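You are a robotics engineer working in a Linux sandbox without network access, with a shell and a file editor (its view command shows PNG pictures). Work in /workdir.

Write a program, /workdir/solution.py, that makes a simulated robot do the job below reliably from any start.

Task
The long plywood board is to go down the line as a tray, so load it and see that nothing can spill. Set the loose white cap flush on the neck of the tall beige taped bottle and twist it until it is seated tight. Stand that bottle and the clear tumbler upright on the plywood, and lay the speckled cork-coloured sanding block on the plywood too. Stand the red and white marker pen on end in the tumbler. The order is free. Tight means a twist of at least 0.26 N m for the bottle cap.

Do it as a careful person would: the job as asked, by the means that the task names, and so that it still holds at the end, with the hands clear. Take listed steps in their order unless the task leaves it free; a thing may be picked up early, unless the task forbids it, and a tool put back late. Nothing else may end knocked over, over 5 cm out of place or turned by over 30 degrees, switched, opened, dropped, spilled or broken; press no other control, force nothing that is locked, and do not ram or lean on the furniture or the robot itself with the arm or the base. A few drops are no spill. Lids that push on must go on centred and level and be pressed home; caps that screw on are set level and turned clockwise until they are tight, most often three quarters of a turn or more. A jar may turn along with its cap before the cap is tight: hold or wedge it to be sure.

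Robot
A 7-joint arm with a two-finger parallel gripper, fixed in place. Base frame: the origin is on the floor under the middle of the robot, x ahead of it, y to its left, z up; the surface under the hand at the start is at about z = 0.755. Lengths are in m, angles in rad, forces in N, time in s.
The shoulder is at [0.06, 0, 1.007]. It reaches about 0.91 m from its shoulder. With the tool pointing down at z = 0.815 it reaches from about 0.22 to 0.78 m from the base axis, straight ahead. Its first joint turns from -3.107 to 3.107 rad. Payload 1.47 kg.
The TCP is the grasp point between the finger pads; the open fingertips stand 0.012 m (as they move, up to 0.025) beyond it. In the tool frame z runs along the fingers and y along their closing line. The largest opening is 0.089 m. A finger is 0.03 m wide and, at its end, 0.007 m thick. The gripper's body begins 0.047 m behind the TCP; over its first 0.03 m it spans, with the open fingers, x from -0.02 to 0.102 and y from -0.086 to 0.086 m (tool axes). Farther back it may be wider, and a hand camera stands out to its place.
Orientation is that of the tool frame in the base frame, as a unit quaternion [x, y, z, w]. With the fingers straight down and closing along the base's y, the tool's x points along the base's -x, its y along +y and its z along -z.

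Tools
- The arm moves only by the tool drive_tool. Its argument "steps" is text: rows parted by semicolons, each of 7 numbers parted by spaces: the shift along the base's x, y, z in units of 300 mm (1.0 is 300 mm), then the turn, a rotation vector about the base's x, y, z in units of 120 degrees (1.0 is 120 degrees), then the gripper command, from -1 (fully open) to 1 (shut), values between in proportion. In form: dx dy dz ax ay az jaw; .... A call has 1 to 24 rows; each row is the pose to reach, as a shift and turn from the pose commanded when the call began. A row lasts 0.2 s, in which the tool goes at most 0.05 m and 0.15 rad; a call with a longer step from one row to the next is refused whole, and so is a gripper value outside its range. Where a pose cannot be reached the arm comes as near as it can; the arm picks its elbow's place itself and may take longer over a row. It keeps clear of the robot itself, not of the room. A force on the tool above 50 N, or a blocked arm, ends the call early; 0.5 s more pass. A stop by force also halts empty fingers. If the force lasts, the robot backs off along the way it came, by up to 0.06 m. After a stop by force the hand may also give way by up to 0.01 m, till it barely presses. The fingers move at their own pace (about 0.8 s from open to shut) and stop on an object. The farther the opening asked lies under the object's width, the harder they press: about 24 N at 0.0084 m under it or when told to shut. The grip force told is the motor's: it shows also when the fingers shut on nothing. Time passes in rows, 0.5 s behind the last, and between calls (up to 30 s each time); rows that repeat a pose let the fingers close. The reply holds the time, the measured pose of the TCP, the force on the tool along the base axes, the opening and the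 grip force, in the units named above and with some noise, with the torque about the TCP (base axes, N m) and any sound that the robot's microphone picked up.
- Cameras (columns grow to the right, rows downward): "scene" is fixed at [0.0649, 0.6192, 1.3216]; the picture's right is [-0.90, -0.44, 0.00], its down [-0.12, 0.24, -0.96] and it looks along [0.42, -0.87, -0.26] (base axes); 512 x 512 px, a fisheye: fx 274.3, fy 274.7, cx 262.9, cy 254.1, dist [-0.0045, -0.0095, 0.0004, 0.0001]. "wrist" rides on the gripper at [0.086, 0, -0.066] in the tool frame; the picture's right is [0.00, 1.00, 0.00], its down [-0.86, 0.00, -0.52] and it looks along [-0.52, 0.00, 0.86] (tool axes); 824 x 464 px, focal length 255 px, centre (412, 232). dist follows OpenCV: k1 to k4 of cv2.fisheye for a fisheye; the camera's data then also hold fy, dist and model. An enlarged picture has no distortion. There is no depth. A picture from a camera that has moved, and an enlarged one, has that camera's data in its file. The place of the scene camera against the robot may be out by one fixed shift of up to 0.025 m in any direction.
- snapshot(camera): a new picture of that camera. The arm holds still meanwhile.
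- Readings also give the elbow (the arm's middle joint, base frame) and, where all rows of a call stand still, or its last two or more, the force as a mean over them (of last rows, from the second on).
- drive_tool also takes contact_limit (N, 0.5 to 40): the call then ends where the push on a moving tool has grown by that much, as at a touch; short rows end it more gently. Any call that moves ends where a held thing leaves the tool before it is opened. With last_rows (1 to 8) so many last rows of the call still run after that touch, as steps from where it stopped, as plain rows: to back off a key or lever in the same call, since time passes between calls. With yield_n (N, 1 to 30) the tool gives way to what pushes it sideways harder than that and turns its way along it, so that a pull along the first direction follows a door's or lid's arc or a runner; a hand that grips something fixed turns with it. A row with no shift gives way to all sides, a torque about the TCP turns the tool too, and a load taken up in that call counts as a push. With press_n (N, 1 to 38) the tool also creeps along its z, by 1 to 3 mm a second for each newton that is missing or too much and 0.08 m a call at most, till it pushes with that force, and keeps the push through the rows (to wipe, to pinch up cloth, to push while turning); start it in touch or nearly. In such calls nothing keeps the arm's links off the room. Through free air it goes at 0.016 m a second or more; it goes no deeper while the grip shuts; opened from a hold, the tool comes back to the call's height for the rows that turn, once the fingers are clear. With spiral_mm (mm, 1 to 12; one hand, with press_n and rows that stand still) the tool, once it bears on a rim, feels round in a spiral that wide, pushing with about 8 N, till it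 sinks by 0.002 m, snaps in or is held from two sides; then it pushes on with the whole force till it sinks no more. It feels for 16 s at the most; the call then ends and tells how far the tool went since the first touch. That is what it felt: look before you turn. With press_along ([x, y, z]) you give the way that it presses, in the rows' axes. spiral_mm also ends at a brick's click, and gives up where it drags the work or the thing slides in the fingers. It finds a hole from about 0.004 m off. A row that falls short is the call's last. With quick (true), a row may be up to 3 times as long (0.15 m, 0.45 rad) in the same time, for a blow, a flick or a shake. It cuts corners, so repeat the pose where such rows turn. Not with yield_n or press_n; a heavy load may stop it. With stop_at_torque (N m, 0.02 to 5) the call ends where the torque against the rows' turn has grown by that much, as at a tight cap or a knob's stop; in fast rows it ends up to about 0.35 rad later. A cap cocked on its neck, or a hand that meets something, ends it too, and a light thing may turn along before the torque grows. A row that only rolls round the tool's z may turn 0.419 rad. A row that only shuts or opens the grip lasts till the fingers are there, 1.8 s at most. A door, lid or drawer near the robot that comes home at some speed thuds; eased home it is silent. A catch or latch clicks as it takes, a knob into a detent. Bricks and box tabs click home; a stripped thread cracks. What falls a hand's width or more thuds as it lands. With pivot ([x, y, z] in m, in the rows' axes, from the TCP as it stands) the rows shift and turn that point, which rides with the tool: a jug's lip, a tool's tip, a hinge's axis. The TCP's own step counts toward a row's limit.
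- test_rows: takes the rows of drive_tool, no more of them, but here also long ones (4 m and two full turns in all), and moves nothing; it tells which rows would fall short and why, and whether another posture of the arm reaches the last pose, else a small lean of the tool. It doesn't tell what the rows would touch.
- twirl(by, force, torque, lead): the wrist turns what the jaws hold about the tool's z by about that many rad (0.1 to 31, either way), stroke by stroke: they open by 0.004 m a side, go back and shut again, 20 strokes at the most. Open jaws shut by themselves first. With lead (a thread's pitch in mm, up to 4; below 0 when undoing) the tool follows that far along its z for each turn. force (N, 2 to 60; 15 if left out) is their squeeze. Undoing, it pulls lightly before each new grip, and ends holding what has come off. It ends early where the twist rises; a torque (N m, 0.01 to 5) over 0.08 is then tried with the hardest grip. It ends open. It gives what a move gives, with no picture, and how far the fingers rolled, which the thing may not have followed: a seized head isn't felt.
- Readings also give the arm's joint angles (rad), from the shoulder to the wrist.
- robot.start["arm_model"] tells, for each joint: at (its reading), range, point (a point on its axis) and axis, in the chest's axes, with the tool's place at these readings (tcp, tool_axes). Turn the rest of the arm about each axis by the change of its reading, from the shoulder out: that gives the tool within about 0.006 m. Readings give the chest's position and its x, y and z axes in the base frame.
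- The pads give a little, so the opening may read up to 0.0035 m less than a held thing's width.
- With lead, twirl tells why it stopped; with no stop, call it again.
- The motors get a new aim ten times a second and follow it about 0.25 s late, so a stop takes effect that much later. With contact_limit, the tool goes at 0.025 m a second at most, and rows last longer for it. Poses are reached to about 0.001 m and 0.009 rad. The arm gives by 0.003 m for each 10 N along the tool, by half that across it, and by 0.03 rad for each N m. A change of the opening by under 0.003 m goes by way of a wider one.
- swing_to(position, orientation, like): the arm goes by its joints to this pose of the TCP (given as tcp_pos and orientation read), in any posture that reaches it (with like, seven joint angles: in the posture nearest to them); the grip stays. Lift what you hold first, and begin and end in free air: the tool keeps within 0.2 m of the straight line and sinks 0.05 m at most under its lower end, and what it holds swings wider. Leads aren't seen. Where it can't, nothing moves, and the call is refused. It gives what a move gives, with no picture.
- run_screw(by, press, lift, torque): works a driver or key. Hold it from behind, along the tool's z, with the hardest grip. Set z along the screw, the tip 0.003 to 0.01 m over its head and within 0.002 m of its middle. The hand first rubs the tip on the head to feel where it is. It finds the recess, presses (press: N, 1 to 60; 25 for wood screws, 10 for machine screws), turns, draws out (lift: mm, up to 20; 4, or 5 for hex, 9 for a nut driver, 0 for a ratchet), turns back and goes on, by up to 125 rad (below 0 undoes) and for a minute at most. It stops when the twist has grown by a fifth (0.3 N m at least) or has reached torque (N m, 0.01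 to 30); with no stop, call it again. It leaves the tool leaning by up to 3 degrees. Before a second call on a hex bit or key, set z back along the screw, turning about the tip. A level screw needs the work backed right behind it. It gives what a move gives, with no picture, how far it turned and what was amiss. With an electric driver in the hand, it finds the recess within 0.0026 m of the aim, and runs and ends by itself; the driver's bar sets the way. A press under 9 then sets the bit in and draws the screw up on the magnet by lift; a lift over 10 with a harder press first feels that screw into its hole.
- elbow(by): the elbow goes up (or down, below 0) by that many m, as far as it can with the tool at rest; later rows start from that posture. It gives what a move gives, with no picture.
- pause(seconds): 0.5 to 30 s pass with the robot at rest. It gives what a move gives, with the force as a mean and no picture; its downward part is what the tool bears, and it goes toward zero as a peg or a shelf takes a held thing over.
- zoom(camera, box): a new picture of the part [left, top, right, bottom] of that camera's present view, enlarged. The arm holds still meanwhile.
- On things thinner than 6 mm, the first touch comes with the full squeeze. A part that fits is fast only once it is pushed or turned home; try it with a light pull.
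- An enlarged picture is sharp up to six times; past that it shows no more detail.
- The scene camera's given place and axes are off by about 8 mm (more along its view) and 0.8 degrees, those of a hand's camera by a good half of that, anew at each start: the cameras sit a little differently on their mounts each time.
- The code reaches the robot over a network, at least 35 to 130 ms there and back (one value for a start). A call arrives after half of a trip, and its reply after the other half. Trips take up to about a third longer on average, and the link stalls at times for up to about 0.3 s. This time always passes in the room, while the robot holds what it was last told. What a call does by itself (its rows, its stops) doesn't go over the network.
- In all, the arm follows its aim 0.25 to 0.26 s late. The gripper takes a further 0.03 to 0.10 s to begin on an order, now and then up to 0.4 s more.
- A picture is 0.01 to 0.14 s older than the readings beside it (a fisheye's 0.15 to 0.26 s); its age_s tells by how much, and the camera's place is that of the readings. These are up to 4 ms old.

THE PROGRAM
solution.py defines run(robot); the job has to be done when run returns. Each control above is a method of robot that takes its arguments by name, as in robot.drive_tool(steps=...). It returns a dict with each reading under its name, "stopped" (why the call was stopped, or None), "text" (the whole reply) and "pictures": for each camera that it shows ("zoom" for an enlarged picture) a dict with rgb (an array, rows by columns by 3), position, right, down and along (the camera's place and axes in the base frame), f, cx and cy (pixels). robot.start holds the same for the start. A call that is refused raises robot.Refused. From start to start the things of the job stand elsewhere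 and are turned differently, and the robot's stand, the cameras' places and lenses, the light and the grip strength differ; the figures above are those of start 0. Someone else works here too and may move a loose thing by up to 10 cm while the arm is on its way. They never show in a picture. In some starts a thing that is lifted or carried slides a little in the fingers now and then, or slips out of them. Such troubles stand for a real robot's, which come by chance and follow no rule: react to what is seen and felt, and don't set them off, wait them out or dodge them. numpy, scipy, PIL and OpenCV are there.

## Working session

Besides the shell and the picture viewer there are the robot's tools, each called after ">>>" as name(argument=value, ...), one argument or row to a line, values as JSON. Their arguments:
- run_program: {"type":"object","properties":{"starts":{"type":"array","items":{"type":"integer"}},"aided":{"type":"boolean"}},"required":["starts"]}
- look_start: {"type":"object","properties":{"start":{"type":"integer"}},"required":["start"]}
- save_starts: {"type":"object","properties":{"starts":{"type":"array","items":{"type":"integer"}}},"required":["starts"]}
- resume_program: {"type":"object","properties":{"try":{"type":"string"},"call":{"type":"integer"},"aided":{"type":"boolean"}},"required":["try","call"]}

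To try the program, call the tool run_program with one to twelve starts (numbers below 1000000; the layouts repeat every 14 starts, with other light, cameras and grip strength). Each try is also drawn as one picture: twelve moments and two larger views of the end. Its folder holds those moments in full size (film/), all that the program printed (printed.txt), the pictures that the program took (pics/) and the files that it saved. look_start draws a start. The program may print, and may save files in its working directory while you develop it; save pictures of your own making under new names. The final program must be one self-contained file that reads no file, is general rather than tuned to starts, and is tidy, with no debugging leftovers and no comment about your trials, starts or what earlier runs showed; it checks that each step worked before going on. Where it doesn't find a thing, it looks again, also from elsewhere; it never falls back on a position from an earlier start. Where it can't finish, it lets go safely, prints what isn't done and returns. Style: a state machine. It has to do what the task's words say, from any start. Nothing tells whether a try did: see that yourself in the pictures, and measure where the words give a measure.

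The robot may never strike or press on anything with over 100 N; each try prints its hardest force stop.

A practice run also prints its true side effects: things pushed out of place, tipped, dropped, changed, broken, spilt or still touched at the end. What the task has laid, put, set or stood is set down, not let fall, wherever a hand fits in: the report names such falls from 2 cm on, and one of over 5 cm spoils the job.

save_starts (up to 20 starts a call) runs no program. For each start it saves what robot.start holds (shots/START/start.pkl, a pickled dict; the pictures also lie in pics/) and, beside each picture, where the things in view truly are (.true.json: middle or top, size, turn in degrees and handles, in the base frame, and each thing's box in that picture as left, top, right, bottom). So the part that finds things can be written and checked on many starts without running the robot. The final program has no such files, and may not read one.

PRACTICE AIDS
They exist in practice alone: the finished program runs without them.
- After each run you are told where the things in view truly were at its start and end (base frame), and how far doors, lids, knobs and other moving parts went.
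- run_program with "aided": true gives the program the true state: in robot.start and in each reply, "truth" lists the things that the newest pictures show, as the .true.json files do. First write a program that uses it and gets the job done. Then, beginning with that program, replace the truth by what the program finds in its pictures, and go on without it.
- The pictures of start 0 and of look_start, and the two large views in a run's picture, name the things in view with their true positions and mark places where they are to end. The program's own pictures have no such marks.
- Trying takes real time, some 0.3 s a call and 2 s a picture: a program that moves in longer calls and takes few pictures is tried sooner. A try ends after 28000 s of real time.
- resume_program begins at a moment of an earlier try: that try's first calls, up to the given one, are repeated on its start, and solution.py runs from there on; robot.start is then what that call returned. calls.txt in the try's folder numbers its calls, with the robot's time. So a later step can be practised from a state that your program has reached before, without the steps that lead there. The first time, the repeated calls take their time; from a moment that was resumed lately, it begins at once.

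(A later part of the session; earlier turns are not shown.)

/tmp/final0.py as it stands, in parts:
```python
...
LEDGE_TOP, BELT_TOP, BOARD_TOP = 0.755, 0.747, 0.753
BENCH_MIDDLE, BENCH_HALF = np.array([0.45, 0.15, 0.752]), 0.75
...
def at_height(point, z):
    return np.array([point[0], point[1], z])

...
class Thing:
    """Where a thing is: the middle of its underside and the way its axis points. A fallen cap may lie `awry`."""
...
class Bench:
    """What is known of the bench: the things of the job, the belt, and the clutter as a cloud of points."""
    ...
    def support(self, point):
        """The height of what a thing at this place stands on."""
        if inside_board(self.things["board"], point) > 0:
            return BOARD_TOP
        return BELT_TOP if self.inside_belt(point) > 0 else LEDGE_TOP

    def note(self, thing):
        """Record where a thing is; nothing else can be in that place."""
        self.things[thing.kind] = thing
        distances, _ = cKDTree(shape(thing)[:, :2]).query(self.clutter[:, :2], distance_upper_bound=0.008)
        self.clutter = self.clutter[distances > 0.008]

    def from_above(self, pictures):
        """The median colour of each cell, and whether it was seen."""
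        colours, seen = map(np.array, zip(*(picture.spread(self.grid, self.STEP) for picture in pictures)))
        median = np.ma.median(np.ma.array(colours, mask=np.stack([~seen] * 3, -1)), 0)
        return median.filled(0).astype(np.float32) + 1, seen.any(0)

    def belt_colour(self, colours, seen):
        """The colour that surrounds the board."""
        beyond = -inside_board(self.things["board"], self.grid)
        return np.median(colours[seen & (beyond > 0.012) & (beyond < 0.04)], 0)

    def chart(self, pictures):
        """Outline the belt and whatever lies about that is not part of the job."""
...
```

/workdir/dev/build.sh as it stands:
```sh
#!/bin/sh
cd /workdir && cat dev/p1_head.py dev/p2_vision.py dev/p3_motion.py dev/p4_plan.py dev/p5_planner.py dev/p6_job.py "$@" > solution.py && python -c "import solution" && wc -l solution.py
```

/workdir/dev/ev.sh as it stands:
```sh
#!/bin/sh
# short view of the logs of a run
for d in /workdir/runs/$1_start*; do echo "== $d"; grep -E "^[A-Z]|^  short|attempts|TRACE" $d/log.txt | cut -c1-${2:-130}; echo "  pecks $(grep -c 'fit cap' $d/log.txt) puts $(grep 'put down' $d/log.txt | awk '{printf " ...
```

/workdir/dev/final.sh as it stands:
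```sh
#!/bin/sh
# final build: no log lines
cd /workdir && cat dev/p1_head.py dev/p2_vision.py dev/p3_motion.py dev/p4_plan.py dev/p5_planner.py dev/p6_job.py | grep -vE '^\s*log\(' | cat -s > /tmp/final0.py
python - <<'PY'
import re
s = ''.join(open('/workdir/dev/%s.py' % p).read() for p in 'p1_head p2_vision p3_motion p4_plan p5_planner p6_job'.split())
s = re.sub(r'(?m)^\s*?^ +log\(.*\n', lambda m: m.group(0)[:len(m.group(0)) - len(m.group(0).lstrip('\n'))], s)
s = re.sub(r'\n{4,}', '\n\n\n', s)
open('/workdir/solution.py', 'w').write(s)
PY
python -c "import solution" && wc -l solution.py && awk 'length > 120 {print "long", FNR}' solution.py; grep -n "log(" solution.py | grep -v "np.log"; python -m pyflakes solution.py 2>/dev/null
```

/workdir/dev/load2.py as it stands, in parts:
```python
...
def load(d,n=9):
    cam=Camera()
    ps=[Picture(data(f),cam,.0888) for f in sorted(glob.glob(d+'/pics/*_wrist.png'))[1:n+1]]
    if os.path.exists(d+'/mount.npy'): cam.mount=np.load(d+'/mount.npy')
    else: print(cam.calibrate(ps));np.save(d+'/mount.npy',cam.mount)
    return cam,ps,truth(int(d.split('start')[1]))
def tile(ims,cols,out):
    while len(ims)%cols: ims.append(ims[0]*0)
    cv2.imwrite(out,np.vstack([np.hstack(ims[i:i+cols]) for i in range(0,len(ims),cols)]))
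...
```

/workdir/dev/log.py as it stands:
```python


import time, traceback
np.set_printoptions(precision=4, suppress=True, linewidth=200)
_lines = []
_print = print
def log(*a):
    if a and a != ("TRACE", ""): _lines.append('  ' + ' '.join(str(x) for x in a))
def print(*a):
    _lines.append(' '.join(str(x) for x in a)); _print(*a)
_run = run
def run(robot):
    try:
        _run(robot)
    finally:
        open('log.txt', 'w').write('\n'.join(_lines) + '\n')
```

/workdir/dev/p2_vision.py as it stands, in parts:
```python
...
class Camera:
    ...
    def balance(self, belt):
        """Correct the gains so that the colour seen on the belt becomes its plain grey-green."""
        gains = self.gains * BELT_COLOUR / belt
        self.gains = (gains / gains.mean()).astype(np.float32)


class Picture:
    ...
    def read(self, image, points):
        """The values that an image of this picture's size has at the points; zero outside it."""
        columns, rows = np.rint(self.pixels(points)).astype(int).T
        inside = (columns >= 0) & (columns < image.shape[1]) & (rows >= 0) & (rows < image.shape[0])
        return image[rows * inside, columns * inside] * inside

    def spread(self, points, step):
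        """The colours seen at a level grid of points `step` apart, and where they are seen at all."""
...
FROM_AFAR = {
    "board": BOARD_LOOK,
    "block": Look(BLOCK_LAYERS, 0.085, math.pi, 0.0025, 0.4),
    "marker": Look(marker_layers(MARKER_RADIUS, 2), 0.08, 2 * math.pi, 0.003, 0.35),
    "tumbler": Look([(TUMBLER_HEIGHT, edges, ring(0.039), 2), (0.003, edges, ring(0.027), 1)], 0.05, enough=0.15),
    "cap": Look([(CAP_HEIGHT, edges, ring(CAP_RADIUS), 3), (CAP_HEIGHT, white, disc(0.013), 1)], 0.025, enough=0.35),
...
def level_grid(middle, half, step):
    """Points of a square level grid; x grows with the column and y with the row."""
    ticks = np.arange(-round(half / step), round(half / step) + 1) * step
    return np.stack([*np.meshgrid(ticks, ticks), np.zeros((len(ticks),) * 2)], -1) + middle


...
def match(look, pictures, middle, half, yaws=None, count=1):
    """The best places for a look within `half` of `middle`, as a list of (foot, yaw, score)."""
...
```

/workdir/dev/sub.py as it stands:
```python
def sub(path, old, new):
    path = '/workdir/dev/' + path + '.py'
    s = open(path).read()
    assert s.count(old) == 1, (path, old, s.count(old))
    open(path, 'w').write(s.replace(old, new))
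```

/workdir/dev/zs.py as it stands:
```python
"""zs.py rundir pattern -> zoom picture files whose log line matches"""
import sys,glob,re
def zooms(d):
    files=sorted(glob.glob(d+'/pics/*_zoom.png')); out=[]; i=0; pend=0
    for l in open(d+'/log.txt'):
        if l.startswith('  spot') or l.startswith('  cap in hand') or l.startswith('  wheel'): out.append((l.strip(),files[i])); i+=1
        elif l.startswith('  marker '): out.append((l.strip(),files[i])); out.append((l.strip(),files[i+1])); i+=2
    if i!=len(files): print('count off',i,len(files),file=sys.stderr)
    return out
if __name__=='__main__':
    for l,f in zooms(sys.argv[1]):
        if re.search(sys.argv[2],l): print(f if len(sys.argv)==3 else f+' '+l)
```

View /tmp/m.png

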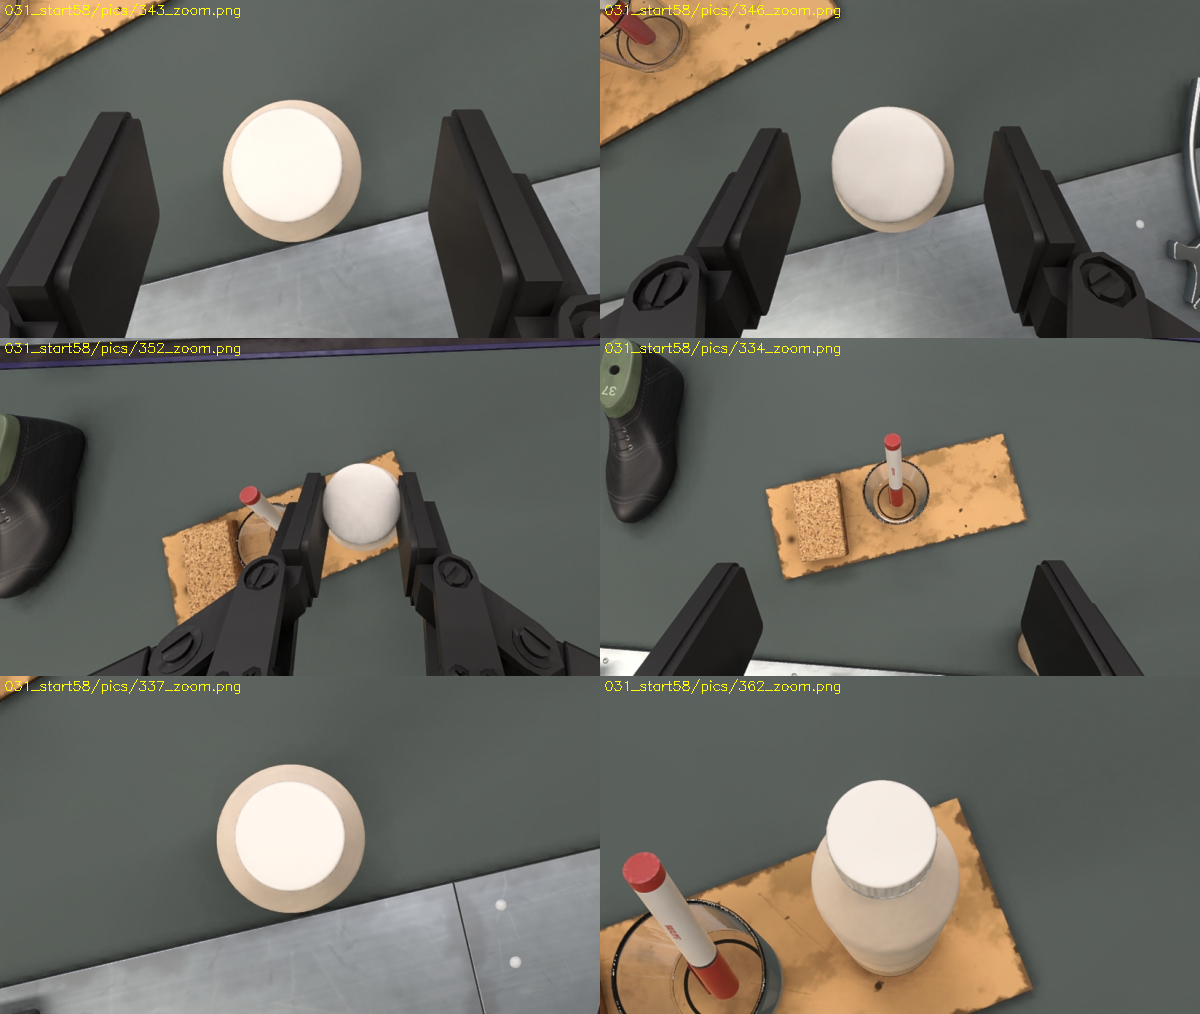

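```bash
cd /workdir; cat > /tmp/ed2.py <<'EOF'
import sys; sys.path.insert(0, 'dev')
from sub import sub
P = 'p6_job'
sub('p2_vision', 'step=0.002, in_view=0.12)', 'step=0.002, in_view=0.05)')
sub(P, '''# Twists in N m. The cap counts as tight once two readings lie well above the 0.26 that is asked for.
SEATED_TORQUE, TIGHT_TORQUE = 0.18, 0.31
''', '''# Twists in N m. The task asks for 0.26; to allow for noise, it takes two good readings or one that is ample.
SEATED_TORQUE, GOOD_TORQUE, AMPLE_TORQUE = 0.18, 0.31, 0.38
''')
sub(P, '''        self.twists = []
''', '''        self.twists = [0.0]
''')
sub(P, '''            if felt > TIGHT_TORQUE:
                self.twists.append(felt)
            if sliding or len(self.twists) >= 2:
''', '''            self.twists.append(felt)
            if sliding or self.tight():
''')
sub(P, '''        if not flush or torque < SEATED_TORQUE and not self.twists:
''', '''        if not flush or max(self.twists) < SEATED_TORQUE:
''')
sub(P, '''        if len(self.twists) >= 2:
''', '''        if self.tight():
''')
sub(P, '''    def over_cap(self''', '''    def tight(self):
        return max(self.twists) > AMPLE_TORQUE or sum(twist > GOOD_TORQUE for twist in self.twists) >= 2

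    def over_cap(self''')
EOF
python /tmp/ed2.py; dev/build.sh dev/log.py
```

```text
1539 solution.py
```

>>> run_program(
  starts=[59,60,61,62,63,64,65,66,67,68],
)

```text
start 59: the program ran to its end; ended at 485 s after 285 calls; force stops 0; side effects: none; picture: runs/032_start59/film.png
truly, at the start (base frame, m): taped bottle middle [0.374, -0.358, 0.881], turned 32.0 degrees; sanding block middle [0.48, 0.138, 0.77], turned 89.0 degrees; long plywood offcut middle [0.832, 0.008, 0.75], turned -165.0 degrees; tumbler middle [0.427, -0.158, 0.801], turned -47.0 degrees; marker pen middle [0.47, 0.311, 0.764], turned 102.0 degrees; shoe hammer middle [0.345, 0.215, 0.767], turned 94.0 degrees
truly, at the end (base frame, m): taped bottle middle [0.863, -0.098, 0.879], turned 14.0 degrees; sanding block middle [0.803, 0.115, 0.768], turned 20.0 degrees; long plywood offcut middle [0.832, 0.008, 0.75], turned -165.0 degrees; tumbler middle [0.833, 0.009, 0.799], turned 34.0 degrees; marker pen middle [0.846, 0.01, 0.826], turned 2.0 degrees; bottle cap middle [0.863, -0.098, 1.002], turned 154.0 degrees
truly, parts that move: pliers handle turns from 0 (shut) to 30 (open) degrees: 0 at the start, 0 to 0 on the way, 0 at the end
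The cap took a twist of 0.37 N m.

start 60: the program ran to its end; ended at 526 s after 299 calls; force stops 0; side effects: none; picture: runs/032_start60/film.png
truly, at the start (base frame, m): taped bottle middle [0.526, 0.106, 0.881], turned -14.0 degrees; sanding block middle [0.201, 0.443, 0.77], turned 143.0 degrees; long plywood offcut middle [0.351, 0.547, 0.75], turned -139.0 degrees; tumbler middle [0.388, 0.203, 0.801], turned -126.0 degrees; marker pen middle [0.098, 0.566, 0.764], turned 147.0 degrees
truly, at the end (base frame, m): taped bottle middle [0.277, 0.632, 0.879], turned -6.0 degrees; sanding block middle [0.422, 0.464, 0.768], turned 40.0 degrees; long plywood offcut middle [0.351, 0.547, 0.75], turned -139.0 degrees; tumbler middle [0.351, 0.549, 0.799], turned -95.0 degrees; marker pen middle [0.364, 0.565, 0.83], turned 56.0 degrees; bottle cap middle [0.277, 0.632, 1.002], turned -123.0 degrees; rubber stamp middle [0.006, 0.63, 0.794], turned 140.0 degrees; shoe hammer middle [0.078, 0.41, 0.767], turned 139.0 degrees; left-foot lasted shoe middle [0.291, 0.856, 0.79], turned -137.0 degrees; ink pad middle [0.282, 0.319, 0.763], turned 135.0 degrees
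truly, parts that move: pliers handle turns from 0 (shut) to 30 (open) degrees: 0 at the start, 0 to 0 on the way, 0 at the end
DELIVER: a move was stopped: stopped in row 17: the held thing left the tool; the commanded pose is now the measured one
The cap took a twist of 0.34 N m.

start 61: the program ran to its end; ended at 610 s after 365 calls; force stops 0; side effects: none; picture: runs/032_start61/film.png
truly, at the start (base frame, m): taped bottle middle [0.274, -0.277, 0.881], turned -68.0 degrees; sanding block middle [0.355, 0.21, 0.77], turned 98.0 degrees; long plywood offcut middle [0.754, -0.039, 0.75], turned -171.0 degrees; tumbler middle [0.359, -0.073, 0.801], turned -167.0 degrees; marker pen middle [0.37, 0.37, 0.764], turned 102.0 degrees; bottle cap middle [0.3, -0.19, 0.763], turned 90.0 degrees; ink pad middle [0.325, 0.065, 0.763], turned 90.0 degrees
truly, at the end (base frame, m): taped bottle middle [0.772, -0.147, 0.879], turned -109.0 degrees; sanding block middle [0.736, 0.07, 0.768], turned 6.0 degrees; long plywood offcut middle [0.754, -0.039, 0.75], turned -171.0 degrees; tumbler middle [0.746, -0.04, 0.799], turned -157.0 degrees; marker pen middle [0.764, -0.044, 0.829], turned -8.0 degrees; bottle cap middle [0.772, -0.147, 1.002], turned 133.0 degrees
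truly, parts that move: pliers handle turns from 0 (shut) to 30 (open) degrees: 0 at the start, 0 to 0 on the way, 0 at the end
The cap took a twist of 0.38 N m.

start 62: the program ran to its end; ended at 602 s after 346 calls; force stops 0; side effects: none; picture: runs/032_start62/film.png
truly, at the start (base frame, m): taped bottle middle [0.499, 0.023, 0.881], turned -126.0 degrees; sanding block middle [0.174, 0.47, 0.77], turned 143.0 degrees; long plywood offcut middle [0.622, 0.556, 0.75], turned -148.0 degrees; tumbler middle [0.379, 0.072, 0.801], turned -149.0 degrees; marker pen middle [0.071, 0.593, 0.764], turned 147.0 degrees; bottle cap middle [0.418, 0.148, 0.763], turned 135.0 degrees
truly, at the end (base frame, m): taped bottle middle [0.563, 0.651, 0.879], turned -133.0 degrees; sanding block middle [0.679, 0.461, 0.768], turned 37.0 degrees; long plywood offcut middle [0.622, 0.556, 0.75], turned -148.0 degrees; tumbler middle [0.618, 0.555, 0.799], turned -28.0 degrees; marker pen middle [0.627, 0.563, 0.825], turned -133.0 degrees; bottle cap middle [0.563, 0.651, 1.002], turned -154.0 degrees
truly, parts that move: pliers handle turns from 0 (shut) to 30 (open) degrees: 0 at the start, 0 to 0 on the way, 0 at the end
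DELIVER: a move was stopped: stopped in row 1: the held thing left the tool; the commanded pose is now the measured one
The cap took a twist of 0.33 N m.

start 63: the program ran to its end; ended at 522 s after 306 calls; force stops 0; side effects: none; picture: runs/032_start63/film.png
truly, at the start (base frame, m): taped bottle middle [0.309, -0.316, 0.881], turned -2.0 degrees; sanding block middle [0.355, 0.146, 0.77], turned 98.0 degrees; long plywood offcut middle [0.765, 0.061, 0.75], turned -13.0 degrees; tumbler middle [0.244, -0.119, 0.801], turned -6.0 degrees; marker pen middle [0.379, 0.299, 0.764], turned -126.0 degrees; shoe hammer middle [0.245, 0.21, 0.767], turned 94.0 degrees; ink pad middle [0.325, 0.001, 0.763], turned 90.0 degrees
truly, at the end (base frame, m): taped bottle middle [0.792, 0.168, 0.879], turned 30.0 degrees; sanding block middle [0.74, -0.046, 0.768], turned -16.0 degrees; long plywood offcut middle [0.765, 0.061, 0.75], turned -13.0 degrees; tumbler middle [0.766, 0.061, 0.799], turned 170.0 degrees; marker pen middle [0.779, 0.068, 0.825], turned -170.0 degrees; bottle cap middle [0.792, 0.168, 1.002], turned -78.0 degrees; left-foot lasted shoe middle [0.711, 0.35, 0.79], turned 178.0 degrees
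truly, parts that move: pliers handle turns from 0 (shut) to 30 (open) degrees: 0 at the start, 0 to 0 on the way, 0 at the end
PICK: the block has been moved
The cap took a twist of 0.37 N m.

start 64: the program ran to its end; ended at 705 s after 411 calls; force stops 0; side effects: none; picture: runs/032_start64/film.png
truly, at the start (base frame, m): taped bottle middle [0.521, 0.145, 0.881], turned -129.0 degrees; sanding block middle [0.171, 0.472, 0.77], turned 143.0 degrees; long plywood offcut middle [0.474, 0.714, 0.75], turned 71.0 degrees; tumbler middle [0.293, 0.18, 0.801], turned -20.0 degrees; marker pen middle [0.069, 0.596, 0.764], turned 147.0 degrees; shoe hammer middle [0.048, 0.44, 0.767], turned 139.0 degrees; ink pad middle [0.253, 0.349, 0.763], turned 135.0 degrees; rubber stamp middle [-0.023, 0.66, 0.794], turned 140.0 degrees
truly, at the end (base frame, m): taped bottle middle [0.577, 0.679, 0.879], turned -171.0 degrees; sanding block middle [0.368, 0.749, 0.768], turned 67.0 degrees; long plywood offcut middle [0.474, 0.714, 0.75], turned 71.0 degrees; tumbler middle [0.473, 0.716, 0.799], turned 95.0 degrees; marker pen middle [0.478, 0.734, 0.829], turned -114.0 degrees; bottle cap middle [0.577, 0.679, 1.001], turned 169.0 degrees
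truly, parts that move: pliers handle turns from 0 (shut) to 30 (open) degrees: 0 at the start, 0 to 0 on the way, 0 at the end
DELIVER: a move was stopped: stopped in row 18: the held thing left the tool; the commanded pose is now the measured one
PICK: the marker has been moved
DELIVER: the bottle slipped out of the fingers
The cap took a twist of 0.43 N m.

start 65: the program ran to its end; ended at 1239 s after 868 calls; force stops 0; side effects: bottle/cap tipped; bottle/cap on the floor; picture: runs/032_start65/film.png
truly, at the start (base frame, m): taped bottle middle [0.516, 0.112, 0.881], turned -45.0 degrees; sanding block middle [0.235, 0.479, 0.77], turned 143.0 degrees; long plywood offcut middle [0.493, 0.552, 0.75], turned -115.0 degrees; tumbler middle [0.368, 0.203, 0.801], turned 1.0 degrees; marker pen middle [0.132, 0.603, 0.764], turned 147.0 degrees
truly, at the end (base frame, m): taped bottle middle [0.594, 0.507, 0.879], turned -15.0 degrees; sanding block middle [0.391, 0.598, 0.768], turned 60.0 degrees; long plywood offcut middle [0.493, 0.552, 0.75], turned -115.0 degrees; tumbler middle [0.489, 0.545, 0.799], turned 19.0 degrees; marker pen middle [0.499, 0.551, 0.825], turned 48.0 degrees; ink pad middle [0.316, 0.356, 0.763], turned 135.0 degrees
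truly, parts that move: pliers handle turns from 0 (shut) to 30 (open) degrees: 0 at the start, 0 to 0 on the way, 0 at the end
DELIVER: a move was stopped: stopped in row 12: the held thing left the tool; the commanded pose is now the measured one
DELIVER: a move was stopped: stopped in row 13: the held thing left the tool; the commanded pose is now the measured one
DELIVER: a move was stopped: stopped in row 14: the held thing left the tool; the commanded pose is now the measured one
PICK: the cap is not to be found
PICK: the cap is not to be found
PICK: the cap is not to be found
PICK: the cap is not to be found
PICK: the cap is not to be found
PICK: the cap is not to be found
PICK: the cap is not to be found
Not done: set the cap on the bottle.
Not done: screw the cap down.
Not done: twist the cap tight.

start 66: the program ran to its end; ended at 745 s after 458 calls; force stops 0; side effects: none; picture: runs/032_start66/film.png
truly, at the start (base frame, m): taped bottle middle [0.411, -0.268, 0.881], turned -68.0 degrees; sanding block middle [0.523, 0.392, 0.77], turned -101.0 degrees; long plywood offcut middle [0.683, 0.208, 0.75], turned -180.0 degrees; tumbler middle [0.533, 0.089, 0.801], turned -91.0 degrees; marker pen middle [0.52, 0.549, 0.764], turned 102.0 degrees; ink pad middle [0.475, 0.244, 0.763], turned 90.0 degrees
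truly, at the end (base frame, m): taped bottle middle [0.681, 0.318, 0.879], turned -65.0 degrees; sanding block middle [0.681, 0.098, 0.768], turned 177.0 degrees; long plywood offcut middle [0.683, 0.208, 0.75], turned -180.0 degrees; tumbler middle [0.682, 0.209, 0.799], turned -84.0 degrees; marker pen middle [0.702, 0.213, 0.83], turned -170.0 degrees; bottle cap middle [0.681, 0.318, 1.002], turned 8.0 degrees; ink pad middle [0.478, 0.264, 0.763], turned 94.0 degrees; left-foot lasted shoe middle [0.861, 0.45, 0.79], turned 178.0 degrees
truly, parts that move: pliers handle turns from 0 (shut) to 30 (open) degrees: 0 at the start, 0 to 0 on the way, 0 at the end
DELIVER: the tumbler did not come to rest where it should
DELIVER: the bottle slipped out of the fingers
DELIVER: the cap slipped out of the fingers
The cap took a twist of 0.46 N m.

start 67: the program ran to its end; ended at 515 s after 306 calls; force stops 0; side effects: none; picture: runs/032_start67/film.png
truly, at the start (base frame, m): taped bottle middle [0.374, -0.237, 0.881], turned 138.0 degrees; sanding block middle [0.387, 0.221, 0.77], turned -82.0 degrees; long plywood offcut middle [0.746, 0.097, 0.75], turned 179.0 degrees; tumbler middle [0.228, -0.069, 0.801], turned 5.0 degrees; marker pen middle [0.397, 0.377, 0.764], turned 94.0 degrees; shoe hammer middle [0.245, 0.29, 0.767], turned 94.0 degrees; ink pad middle [0.325, 0.081, 0.763], turned 90.0 degrees
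truly, at the end (base frame, m): taped bottle middle [0.747, 0.206, 0.879], turned 135.0 degrees; sanding block middle [0.747, -0.014, 0.768], turned 179.0 degrees; long plywood offcut middle [0.746, 0.097, 0.75], turned 179.0 degrees; tumbler middle [0.748, 0.096, 0.799], turned 174.0 degrees; marker pen middle [0.76, 0.094, 0.825], turned 11.0 degrees; bottle cap middle [0.747, 0.206, 1.002], turned -164.0 degrees; left-foot lasted shoe middle [0.711, 0.45, 0.79], turned 178.0 degrees
truly, parts that move: pliers handle turns from 0 (shut) to 30 (open) degrees: 0 at the start, 0 to 0 on the way, 0 at the end
The cap took a twist of 0.35 N m.

start 68: the program ran to its end; ended at 492 s after 280 calls; force stops 0; side effects: none; picture: runs/032_start68/film.png
truly, at the start (base frame, m): taped bottle middle [0.324, -0.368, 0.881], turned -29.0 degrees; sanding block middle [0.355, 0.183, 0.77], turned 98.0 degrees; long plywood offcut middle [0.741, 0.022, 0.75], turned 163.0 degrees; tumbler middle [0.223, -0.128, 0.801], turned -169.0 degrees; marker pen middle [0.37, 0.343, 0.764], turned 102.0 degrees
truly, at the end (base frame, m): taped bottle middle [0.771, 0.127, 0.879], turned 1.0 degrees; sanding block middle [0.706, -0.084, 0.768], turned -19.0 degrees; long plywood offcut middle [0.741, 0.022, 0.75], turned 163.0 degrees; tumbler middle [0.739, 0.021, 0.799], turned 96.0 degrees; marker pen middle [0.751, 0.016, 0.824], turned -15.0 degrees; bottle cap middle [0.771, 0.127, 1.002], turned -156.0 degrees; left-foot lasted shoe middle [0.711, 0.35, 0.79], turned 178.0 degrees
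truly, parts that move: pliers handle turns from 0 (shut) to 30 (open) degrees: 0 at the start, 0 to 0 on the way, 0 at the end
The cap took a twist of 0.42 N m.
```

```bash
cd /workdir; dev/ev.sh 032 70 | grep -E "==|pecks|attempts|TRACE"; grep -nE "grasp|route|stop|DELIVER|put down" runs/032_start65/log.txt | cut -c1-260 | head -40
```

```text
== /workdir/runs/032_start59
  attempts [1, 1, 1, 1, 1, 1, 1, 1, 1, 1] cpu 63
  pecks 7 puts 0.3 0.2 -0.9 0.3 0.0  twists 0.29] 0.37] 0.35] 
== /workdir/runs/032_start60
  attempts [1, 1, 1, 2, 1, 1, 1, 1, 1, 1] cpu 97
  pecks 1 puts 2.7 0.0 -2.3 0.0 -0.1  twists 0.34] 0.33] 
== /workdir/runs/032_start61
  attempts [1, 1, 1, 1, 1, 1, 1, 5, 1, 1] cpu 70
  pecks 1 puts -0.1 -0.0 -1.2 0.4 -0.2  twists 0.18] 0.2] 0.28] 0.28] 0.3] 0.23] 0.38] 0.3] 0.28] 0.3] 0.32] 
== /workdir/runs/032_start62
  attempts [1, 1, 1, 2, 1, 1, 1, 3, 1, 1] cpu 89
  pecks 1 puts 0.3 1.5 3.6 0.4 0.2  twists 0.33] 0.19] 0.19] 0.19] 0.33] 
== /workdir/runs/032_start63
  attempts [1, 2, 1, 1, 1, 1, 1, 1, 1, 1] cpu 80
  pecks 7 puts -0.0 -0.1 3.6 0.1 -0.2  twists 0.32] 0.37] 
== /workdir/runs/032_start64
  attempts [1, 2, 1, 2, 2, 1, 1, 3, 1, 1] cpu 96
  pecks 14 puts 0.1 0.1 0.4 0.1 -0.2  twists 0.22] 0.19] 0.24] 0.28] 0.12] 0.35] 0.43] 
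== /workdir/runs/032_start65
  attempts [1, 3, 1, 1, 1, 8, 0, 0, 1, 1] cpu 210
  pecks 0 puts -0.3 -0.1 -1.3 0.1 0.3  twists 
== /workdir/runs/032_start66
  attempts [1, 1, 2, 1, 2, 4, 1, 2, 1, 1] cpu 103
  pecks 1 puts 6.5 25.7 26.4 5.8 5.4 0.1 -0.6 -0.2 -0.0  twists 0.3] 0.22] 0.26] 0.46] 
== /workdir/runs/032_start67
  attempts [1, 1, 1, 1, 1, 1, 1, 2, 1, 1] cpu 69
  pecks 5 puts 0.2 0.3 -4.3 0.1 -0.3  twists 0.23] 0.29] 0.23] 0.34] 0.35] 
== /workdir/runs/032_start68
  attempts [1, 1, 1, 1, 1, 1, 1, 1, 1, 1] cpu 75
  pecks 3 puts 2.1 1.5 -2.2 0.1 0.2  twists 0.31] 0.42] 
4:  grasp block [73. -0.] 0.062 27.9 [1.187, 0.414, 0.038, 2.079, -0.03, 0.653, -1.253]
5:  route [([0.234, 0.48, 0.807], 1.3), ([0.392, 0.599, 0.807], 0.0), ([0.392, 0.599, 0.805], 0.0)]
6:  stop: stopped in row 12: the held thing left the tool; the commanded pose is now the measured one
7:DELIVER: a move was stopped: stopped in row 12: the held thing left the tool; the commanded pose is now the measured one
11:  grasp block [52.  0.] 0.063 27.1 [1.108, 0.674, 0.01, 1.669, -0.014, 0.794, -0.901]
12:  route [([0.324, 0.54, 0.807], 0.9), ([0.394, 0.602, 0.807], 0.0), ([0.394, 0.602, 0.805], 0.0)]
13:  stop: stopped in row 13: the held thing left the tool; the commanded pose is now the measured one
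14:DELIVER: a move was stopped: stopped in row 13: the held thing left the tool; the commanded pose is now the measured one
21:  grasp block [15. -0.] 0.0624 27.9 [1.087, 0.885, 0.028, 1.276, -0.033, 0.981, -0.237]
22:  route [([0.358, 0.593, 0.805], 0.3), ([0.392, 0.599, 0.805], 0.0), ([0.392, 0.599, 0.803], 0.0)]
25:  route [([0.392, 0.599, 0.803], 0.0)]
27:  put down True -0.3 [0.2 0.2 0.6] 0.0624
35:  grasp tumbler [0. 0.] 0.0787 27.4 [0.541, -0.091, 0.044, 2.597, 0.01, 0.637, -0.009]
36:  route [([0.366, 0.203, 0.852], 0.0), ([0.487, 0.543, 0.852], 0.0), ([0.487, 0.543, 0.85], 0.0)]
39:  route [([0.487, 0.543, 0.85], 0.0)]
41:  put down True -0.1 [ 0.7  0.1 -2.4] 0.0787
47:  grasp marker [ 61. -10.] 0.0198 27.7 [1.517, 0.81, 0.059, 1.379, -0.22, 1.058, -0.89]
48:  route [([0.098, 0.624, 0.81], 1.1), ([0.335, 0.544, 0.978], -0.2), ([0.335, 0.544, 0.978], -0.2)]
51:  route [([0.335, 0.544, 0.978], -0.2), ([0.491, 0.549, 0.978], -0.0), ([0.491, 0.549, 0.978], -0.0)]
53:  put down True -1.3 [0.9 0.1 0.3] 0.0198
58:  grasp bottle [ 0. -0.] 0.0274 28.0 [0.232, -0.028, 0.009, 1.937, 0.002, 1.234, -0.002]
59:  route [([0.515, 0.112, 1.039], 0.0), ([0.619, 0.26, 1.039], 0.0), ([0.619, 0.26, 1.031], 0.0)]
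61:  route [([0.619, 0.26, 1.031], 0.0)]
63:  put down True 0.1 [ 1.  -0.2 -3.9] 0.0274
72:  grasp cap [-0. -0.] 0.0321 27.8 [0.344, 0.246, 0.017, 2.334, -0.01, 0.564, 0.009]
73:  route [([0.478, 0.158, 0.808], -0.0), ([0.478, 0.158, 1.064], -0.0), ([0.621, 0.262, 1.064], 0.0), ([0.621, 0.262, 1.064], 0.0)]
74:  stop: stopped in row 14: the held thing left the tool; the commanded pose is now the measured one
75:DELIVER: a move was stopped: stopped in row 14: the held thing left the tool; the commanded pose is now the measured one
269:  grasp bottle [-0. 35.] 0.027 27.7 [0.585, 0.087, -0.152, 2.077, 0.024, 0.365, -0.01]
270:  route [([0.612, 0.257, 1.042], -0.0), ([0.584, 0.499, 1.042], 0.0), ([0.584, 0.499, 1.04], 0.0)]
273:  route [([0.584, 0.499, 1.04], 0.0)]
275:  put down True 0.3 [ 0.9 -0.9 -1.6] 0.027
```

```bash
cd /workdir; grep -nE "grasp|route|stop|DELIVER|put down|spot (tumbler|cap)" runs/032_start66/log.txt | cut -c1-260 | head -60
```

```text
4:  grasp block [39.  0.] 0.0621 27.4 [0.696, 0.677, 0.007, 1.63, -0.003, 0.834, -0.672]
5:  route [([0.522, 0.393, 0.808], 0.7), ([0.682, 0.098, 0.808], -0.2), ([0.682, 0.098, 0.806], -0.2)]
8:  route [([0.682, 0.098, 0.806], -0.2)]
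10:  put down True 6.5 [ 0.  -0.2 -0.2] 0.0621
15:  spot tumbler [0.5313 0.0892 0.755 ] yaw 0 score 0.89 off 0.7 0.012
16:  spot tumbler [0.5326 0.0898 0.755 ] yaw 0 score 0.81 off 1.4 0.012
17:  spot tumbler [0.5309 0.0891 0.755 ] yaw 0 score 0.89 off 1.8 0.012
18:  grasp tumbler [-0.  0.] 0.0775 28.0 [0.175, 0.234, 0.016, 2.183, -0.009, 0.723, 0.007]
19:  route [([0.532, 0.09, 0.853], -0.0), ([0.477, 0.161, 0.853], -0.2), ([0.683, 0.209, 0.853], -0.0), ([0.683, 0.209, 0.851], -0.0)]
22:  route [([0.683, 0.209, 0.851], -0.0)]
24:  put down True 25.7 [-0.3 -0.6 -1.5] 0.0779
25:DELIVER: the tumbler did not come to rest where it should
26:  route [([0.682, 0.208, 0.853], 0.0), ([0.627, 0.279, 0.853], -0.1), ([0.532, 0.09, 0.853], -0.0), ([0.532, 0.09, 0.853], -0.0)]
28:  put down True 26.4 [-0.1 -0.4 -1.5] 0.0778
31:  spot tumbler [0.5358 0.0916 0.755 ] yaw 0 score 0.86 off 4.9 0.012
32:  spot tumbler [0.537  0.0916 0.755 ] yaw 0 score 0.82 off 1.2 0.012
33:  spot tumbler [0.5356 0.0916 0.755 ] yaw 0 score 0.89 off 1.4 0.012
34:  grasp tumbler [0. 0.] 0.0773 27.6 [0.176, 0.257, 0.012, 2.155, 0.003, 0.73, -0.005]
35:  route [([0.538, 0.091, 0.851], 0.0), ([0.482, 0.161, 0.851], -0.2), ([0.685, 0.209, 0.851], 0.0), ([0.685, 0.209, 0.849], 0.0)]
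38:  route [([0.685, 0.209, 0.849], 0.0)]
40:  put down True 5.8 [-0.9 -1.  -3.4] 0.0773
41:  spot tumbler [0.6809 0.2089 0.753 ] yaw 0 score 0.92 off 1.7 0.012
43:  spot tumbler [0.6811 0.209  0.753 ] yaw 0 score 0.92 off 0.2 0.012
46:  grasp marker [-125.  -20.] 0.0167 27.7 [0.721, 0.836, 0.031, 1.414, 0.407, 0.757, 1.824]
47:  route [([0.529, 0.498, 0.809], -2.2), ([0.555, 0.293, 0.984], -0.2), ([0.555, 0.293, 0.984], -0.2)]
49:  spot tumbler [0.6798 0.2096 0.753 ] yaw 0 score 0.79 off 1.5 0.012
50:  route [([0.555, 0.292, 0.984], -0.2), ([0.688, 0.211, 0.984], 0.0), ([0.688, 0.211, 0.984], 0.0)]
52:  put down True 5.4 [ 0.7 -0.3  0.3] 0.0167
57:  grasp bottle [-0. -0.] 0.0277 28.0 [-0.614, -0.122, -0.04, 2.049, 0.005, 1.213, 0.003]
58:  route [([0.411, -0.267, 1.035], -0.0), ([0.619, -0.22, 1.035], 0.0), ([0.619, -0.22, 1.027], 0.0)]
59:DELIVER: the bottle slipped out of the fingers
63:  grasp bottle [-0. -0.] 0.0273 27.6 [-0.621, -0.119, -0.035, 2.035, -0.007, 1.23, 0.007]
64:  route [([0.409, -0.27, 1.039], -0.0), ([0.621, -0.22, 1.039], 0.0), ([0.621, -0.22, 1.031], 0.0)]
66:  route [([0.621, -0.22, 1.031], 0.0)]
68:  put down True 0.1 [-0.5  0.1 -4.7] 0.0273
71:  spot cap [ 0.4494 -0.0104  0.755 ] yaw 0 score 0.94 off 0.7 0.012
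73:  spot cap [ 0.4497 -0.0105  0.755 ] yaw 0 score 0.95 off 0.3 0.012
75:  spot cap [ 0.45   -0.0103  0.755 ] yaw 0 score 0.89 off 0.4 0.012
77:  grasp cap [-0.  0.] 0.0326 27.9 [-0.024, 0.106, 0.0, 2.545, 0.009, 0.487, -0.007]
78:  route [([0.449, -0.01, 0.805], -0.0), ([0.449, -0.01, 1.061], -0.0), ([0.62, -0.219, 1.061], 0.0), ([0.62, -0.219, 1.061], 0.0)]
79:DELIVER: the cap slipped out of the fingers
81:  spot cap [0.4559 0.0004 0.755 ] yaw 0 score 0.23 off 10.5 0.012
82:  spot cap on its side [ 0.5498 -0.0812  0.755 ] yaw -1 score 0.56 off 122.2 0.12
83:  spot cap on its side [ 0.5499 -0.0963  0.755 ] yaw -1 score 0.57 off 15.2 0.012
84:  spot cap [ 0.4597 -0.0205  0.755 ] yaw 0 score 0.20 off 14.4 0.012
85:  spot cap on its side [ 0.3462 -0.0171  0.755 ] yaw -1 score 0.58 off 105.4 0.12
86:  spot cap on its side [ 0.3462 -0.0164  0.755 ] yaw -1 score 0.57 off 0.7 0.012
87:  spot cap [0.5209 0.176  0.755 ] yaw 0 score 0.90 off 0.5 0.012
89:  grasp cap [-102.  -22.] 0.0322 27.7 [0.192, 0.363, 0.044, 2.171, 0.62, 0.663, 1.161]
90:  route [([0.522, 0.168, 0.81], -1.8), ([0.602, -0.038, 0.81], 0.8), ([0.602, -0.038, 0.802], 0.8)]
92:  route [([0.602, -0.038, 0.802], 0.8)]
94:  put down True -0.6 [ 0.4 -0.1  0.3] 0.0322
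95:  spot cap on its side [ 0.6154 -0.0259  0.747 ] yaw 45 score 0.98 off 8.3 0.012
97:  spot cap on its side [ 0.6154 -0.0259  0.747 ] yaw 45 score 0.99 off 0.0 0.012
98:  grasp cap [ 47. -20.] 0.0325 28.0 [0.045, 0.744, 0.017, 1.503, -0.264, 1.173, -0.59]
99:  route [([0.624, -0.016, 0.813], 0.8), ([0.606, -0.039, 0.813], 1.0), ([0.606, -0.039, 0.803], 1.0)]
101:  route [([0.606, -0.039, 0.803], 1.0)]
103:  put down True -0.2 [ 0.4 -0.7 -0.2] 0.0325
104:  spot cap [ 0.6092 -0.0334  0.747 ] yaw 0 score 0.95 off 17.3 0.012
105:  spot cap [ 0.6092 -0.0334  0.747 ] yaw 0 score 0.96 off 17.3 0.12
```

```bash
cd /workdir; for d in runs/026_start43 runs/026_start44 runs/029_start4? runs/029_start5? runs/031* ; do awk -v d=$d '/grasp /{k=$2; g=$0} /route/{r=$0} /slipped|left the tool; the/{ if (k=="cap" && $1=="DELIVER:") {print d; print r; print $0; n=9} } n>0 && /spot cap/{print; n--} /grasp cap/{n=0}' $d/log.txt | cut -c1-170; done; grep -n "left the tool" -r runs/032_start65/calls.txt | head; sed -n 1,3p runs/032_start65/calls.txt
```

```text
runs/026_start43
  route [([0.463, 0.173, 1.063], -0.0), ([0.62, 0.261, 1.063], 0.0), ([0.62, 0.261, 1.063], 0.0)]
DELIVER: the cap slipped out of the fingers
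  spot cap [0.4477 0.1946 0.755 ] yaw 0 score 0.85 off 26.3 0.012
  spot cap [0.4478 0.1946 0.755 ] yaw 0 score 0.86 off 26.3 0.12
  spot cap [0.4477 0.1946 0.755 ] yaw 0 score 0.87 off 0.1 0.012
  spot cap [0.4476 0.1948 0.755 ] yaw 0 score 0.86 off 0.3 0.012
  spot cap [0.4485 0.1957 0.755 ] yaw 0 score 0.79 off 1.3 0.012
  spot cap [0.4488 0.1955 0.755 ] yaw 0 score 0.68 off 0.3 0.012
runs/026_start44
  route [([0.503, 0.21, 1.066], -0.0), ([0.599, 0.336, 1.066], -2.0), ([0.599, 0.336, 1.066], -2.0)]
DELIVER: a move was stopped: stopped in row 15: the held thing left the tool; the commanded pose is now the measured one
  spot cap [0.4849 0.2082 0.755 ] yaw 0 score 0.21 off 13.7 0.012
  spot cap [0.5694 0.2314 0.755 ] yaw 0 score 0.74 off 74.5 0.12
  spot cap [0.5679 0.2311 0.755 ] yaw 0 score 0.82 off 1.5 0.012
  spot cap [0.5695 0.2318 0.755 ] yaw 0 score 0.80 off 1.8 0.012
  spot cap [0.5724 0.2324 0.755 ] yaw 0 score 0.72 off 2.9 0.012
  spot cap [0.5725 0.2325 0.755 ] yaw 0 score 0.65 off 0.1 0.012
runs/029_start47
  route [([0.303, -0.191, 0.809], -0.0), ([0.303, -0.191, 1.065], -0.0), ([0.463, -0.223, 1.065], 0.0), ([0.463, -0.223, 1.065], 0.0)]
DELIVER: a move was stopped: stopped in row 3: the held thing left the tool; the commanded pose is now the measured one
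  spot cap [ 0.2945 -0.1944  0.755 ] yaw 0 score 0.92 off 9.0 0.012
  spot cap [ 0.2945 -0.1939  0.755 ] yaw 0 score 0.95 off 0.5 0.012
1 3.4 s swing_to
2 4.5 s pause
3 4.6 s snapshot
```

View /workdir/runs/032_start65/film.png

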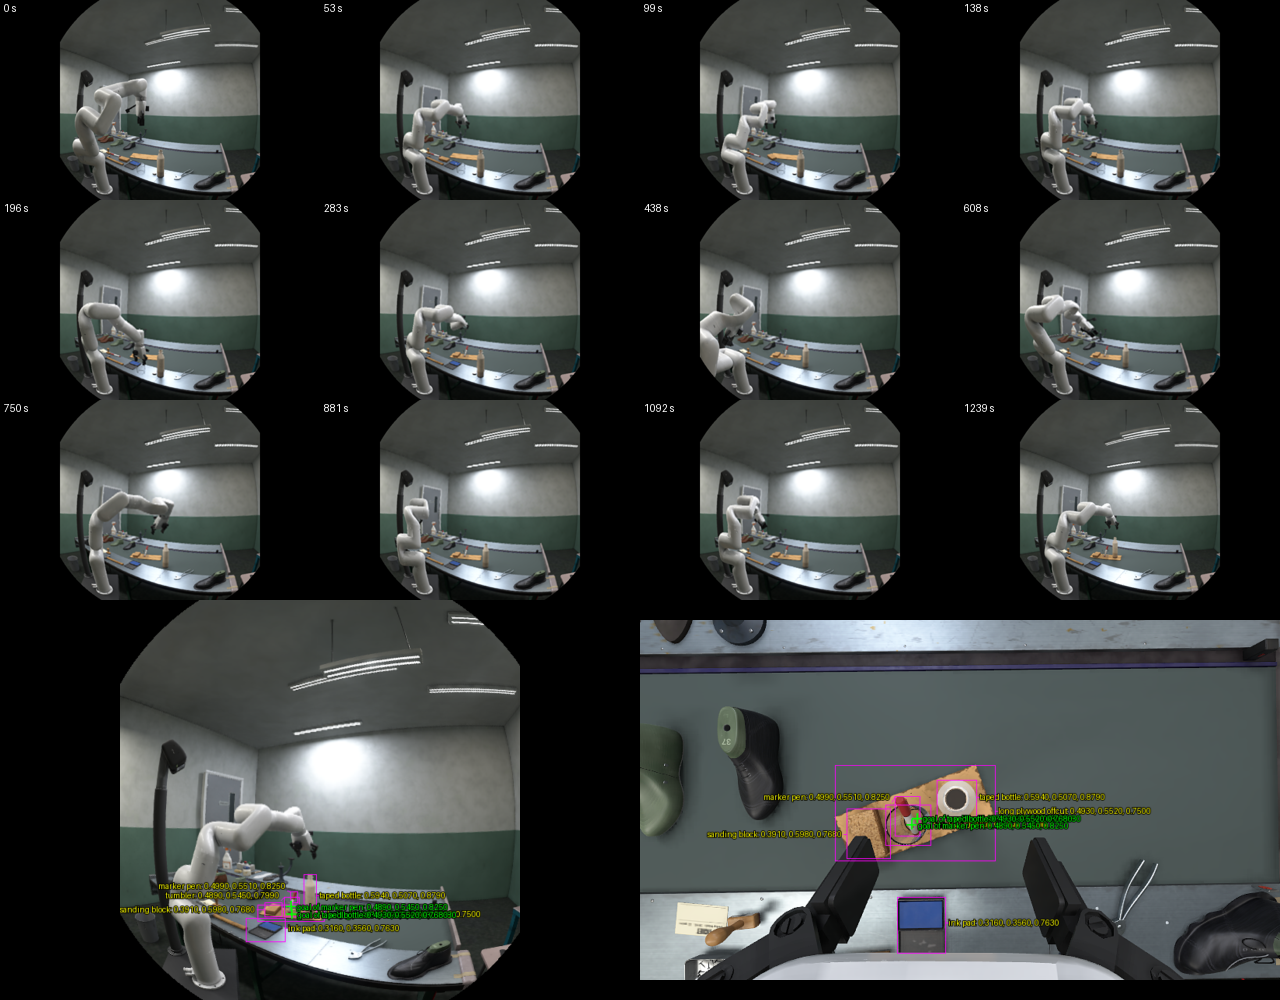

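```bash
cd /workdir; cat dev/t10.py | head -50; cat dev/load2.py
```

```text
exec(open('/workdir/dev/load2.py').read())
sys.path.insert(0,'/workdir/dev')
from zs import zooms
import re
def setup(d):
    cam,ps,_=load(d)
    b=Bench(); foot,yaw,_=match(FROM_AFAR['board'],ps,BENCH_MIDDLE,BENCH_HALF)[0]
    b.note(Thing('board',at_height(foot,BOARD_TOP),yaw)); cam.balance(b.belt_colour(*b.from_above(ps)))
    return cam
two=[(BLOCK_HEIGHT, cork, framed(BLOCK_LENGTH, BLOCK_WIDTH, 0.012), 1),(0.002, cork, framed(BLOCK_LENGTH, BLOCK_WIDTH, 0.012), 1),(BLOCK_HEIGHT, cork, patch(BLOCK_LENGTH, BLOCK_WIDTH), 1)]
if __name__=='__main__':
  for s in (37,38,40,41,43,44):
    d='/workdir/runs/026_start%d'%s; cam=setup(d); Z=zooms(d)
    B=[(l,f) for l,f in Z if 'spot block' in l]
    ref=None
    for l,f in B[:3]+B[-1:]:
        foot=np.array(re.search(r'\[(.*?)\]',l).group(1).split(),float); yaw=math.radians(float(l.split('yaw')[1].split()[0]))
        if ref is None or f==B[-1][1]: ref=(foot,yaw)
        p=Picture(data(f),cam,.08)
        r=recognise(replace(FROM_NEAR['block'],layers=two),p,ref[0],.012,lambda x:ref[0][2],ref[1])
        print(s,'old',(1000*(foot-ref[0]))[:2].round(1),l.split('score')[1][:5],'new',(1000*(r[0]-ref[0]))[:2].round(1),round(r[2],2))
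    out=[]
    log=lambda a,b:out.append(b)
    for l,f in Z:
        if 'spot cap' in l and float(l.split('score')[1][:5])>.5:
            hollow_side_up(Picture(data(f),cam,.05),np.array(re.search(r'\[(.*?)\]',l).group(1).split(),float))
    print([float(x) for x in out[:12]]); log=print
import pickle,glob,time,sys,json,os
exec(''.join(open('/workdir/dev/%s.py'%n).read() for n in ('p1_head','p2_vision','p3_motion') + (('p4_plan',) if os.path.exists('/workdir/dev/p4_plan.py') else ())))
np.set_printoptions(precision=4,suppress=True,linewidth=160)
NAMES={'board':'long plywood offcut','block':'sanding block','marker':'marker pen','tumbler':'tumbler','cap':'bottle cap','bottle':'taped bottle'}
def data(f):
    d=json.load(open(f[:-4]+'.json'));d['rgb']=cv2.imread(f)[...,::-1];return d
def truth(n):
    return pickle.load(open(glob.glob('/workdir/runs/01[12]_start%d/truth.pkl'%(n%14))[0],'rb'))
def load(d,n=9):
    cam=Camera()
    ps=[Picture(data(f),cam,.0888) for f in sorted(glob.glob(d+'/pics/*_wrist.png'))[1:n+1]]
    if os.path.exists(d+'/mount.npy'): cam.mount=np.load(d+'/mount.npy')
    else: print(cam.calibrate(ps));np.save(d+'/mount.npy',cam.mount)
    return cam,ps,truth(int(d.split('start')[1]))
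def tile(ims,cols,out):
    while len(ims)%cols: ims.append(ims[0]*0)
    cv2.imwrite(out,np.vstack([np.hstack(ims[i:i+cols]) for i in range(0,len(ims),cols)]))
log=print
```

```bash
cd /workdir; cat > dev/t20.py <<'EOF'
exec(open('/workdir/dev/load2.py').read())
def bench(d):
    cam,ps,_=load(d); b=Bench()
    for kind,look in FROM_AFAR.items():
        foot,yaw,score=match(look,ps,BENCH_MIDDLE,BENCH_HALF)[0]
        if score>look.enough or kind=='board':
            b.note(Thing(kind,at_height(foot,BOARD_TOP if kind=='board' else b.support(foot)),yaw))
        if kind=='board': cam.balance(b.belt_colour(*b.from_above(ps)))
    b.chart(ps); return b,ps
def draw(b,ps,mid,half=.36,step=.0012):
    g=level_grid(np.array([*mid,.755]),half,step)
    c,seen=map(np.array,zip(*(p.spread(g,step) for p in ps)))
    im=np.ma.median(np.ma.array(c,mask=np.stack([~seen]*3,-1)),0).filled(0).clip(0,255).astype(np.uint8)[...,::-1].copy()
    for p in b.clutter:
        cv2.circle(im,tuple(np.rint((p[:2]-g[0,0,:2])/step).astype(int).tolist()),1,(0,0,255) if p[2]<.775 else (0,255,255),-1)
    return im[::-1]
if __name__=='__main__':
    ims=[]
    for d in sys.argv[1:]:
        b,ps=bench('/workdir/runs/'+d); ims.append(draw(b,ps,(b.things['block'].foot[:2]*2+b.things['tumbler'].foot[:2]+b.things['board'].foot[:2])/4))
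    tile(ims,2,'/tmp/m.png')
EOF
python dev/t20.py 032_start66 032_start65
```

```text
True
True
```

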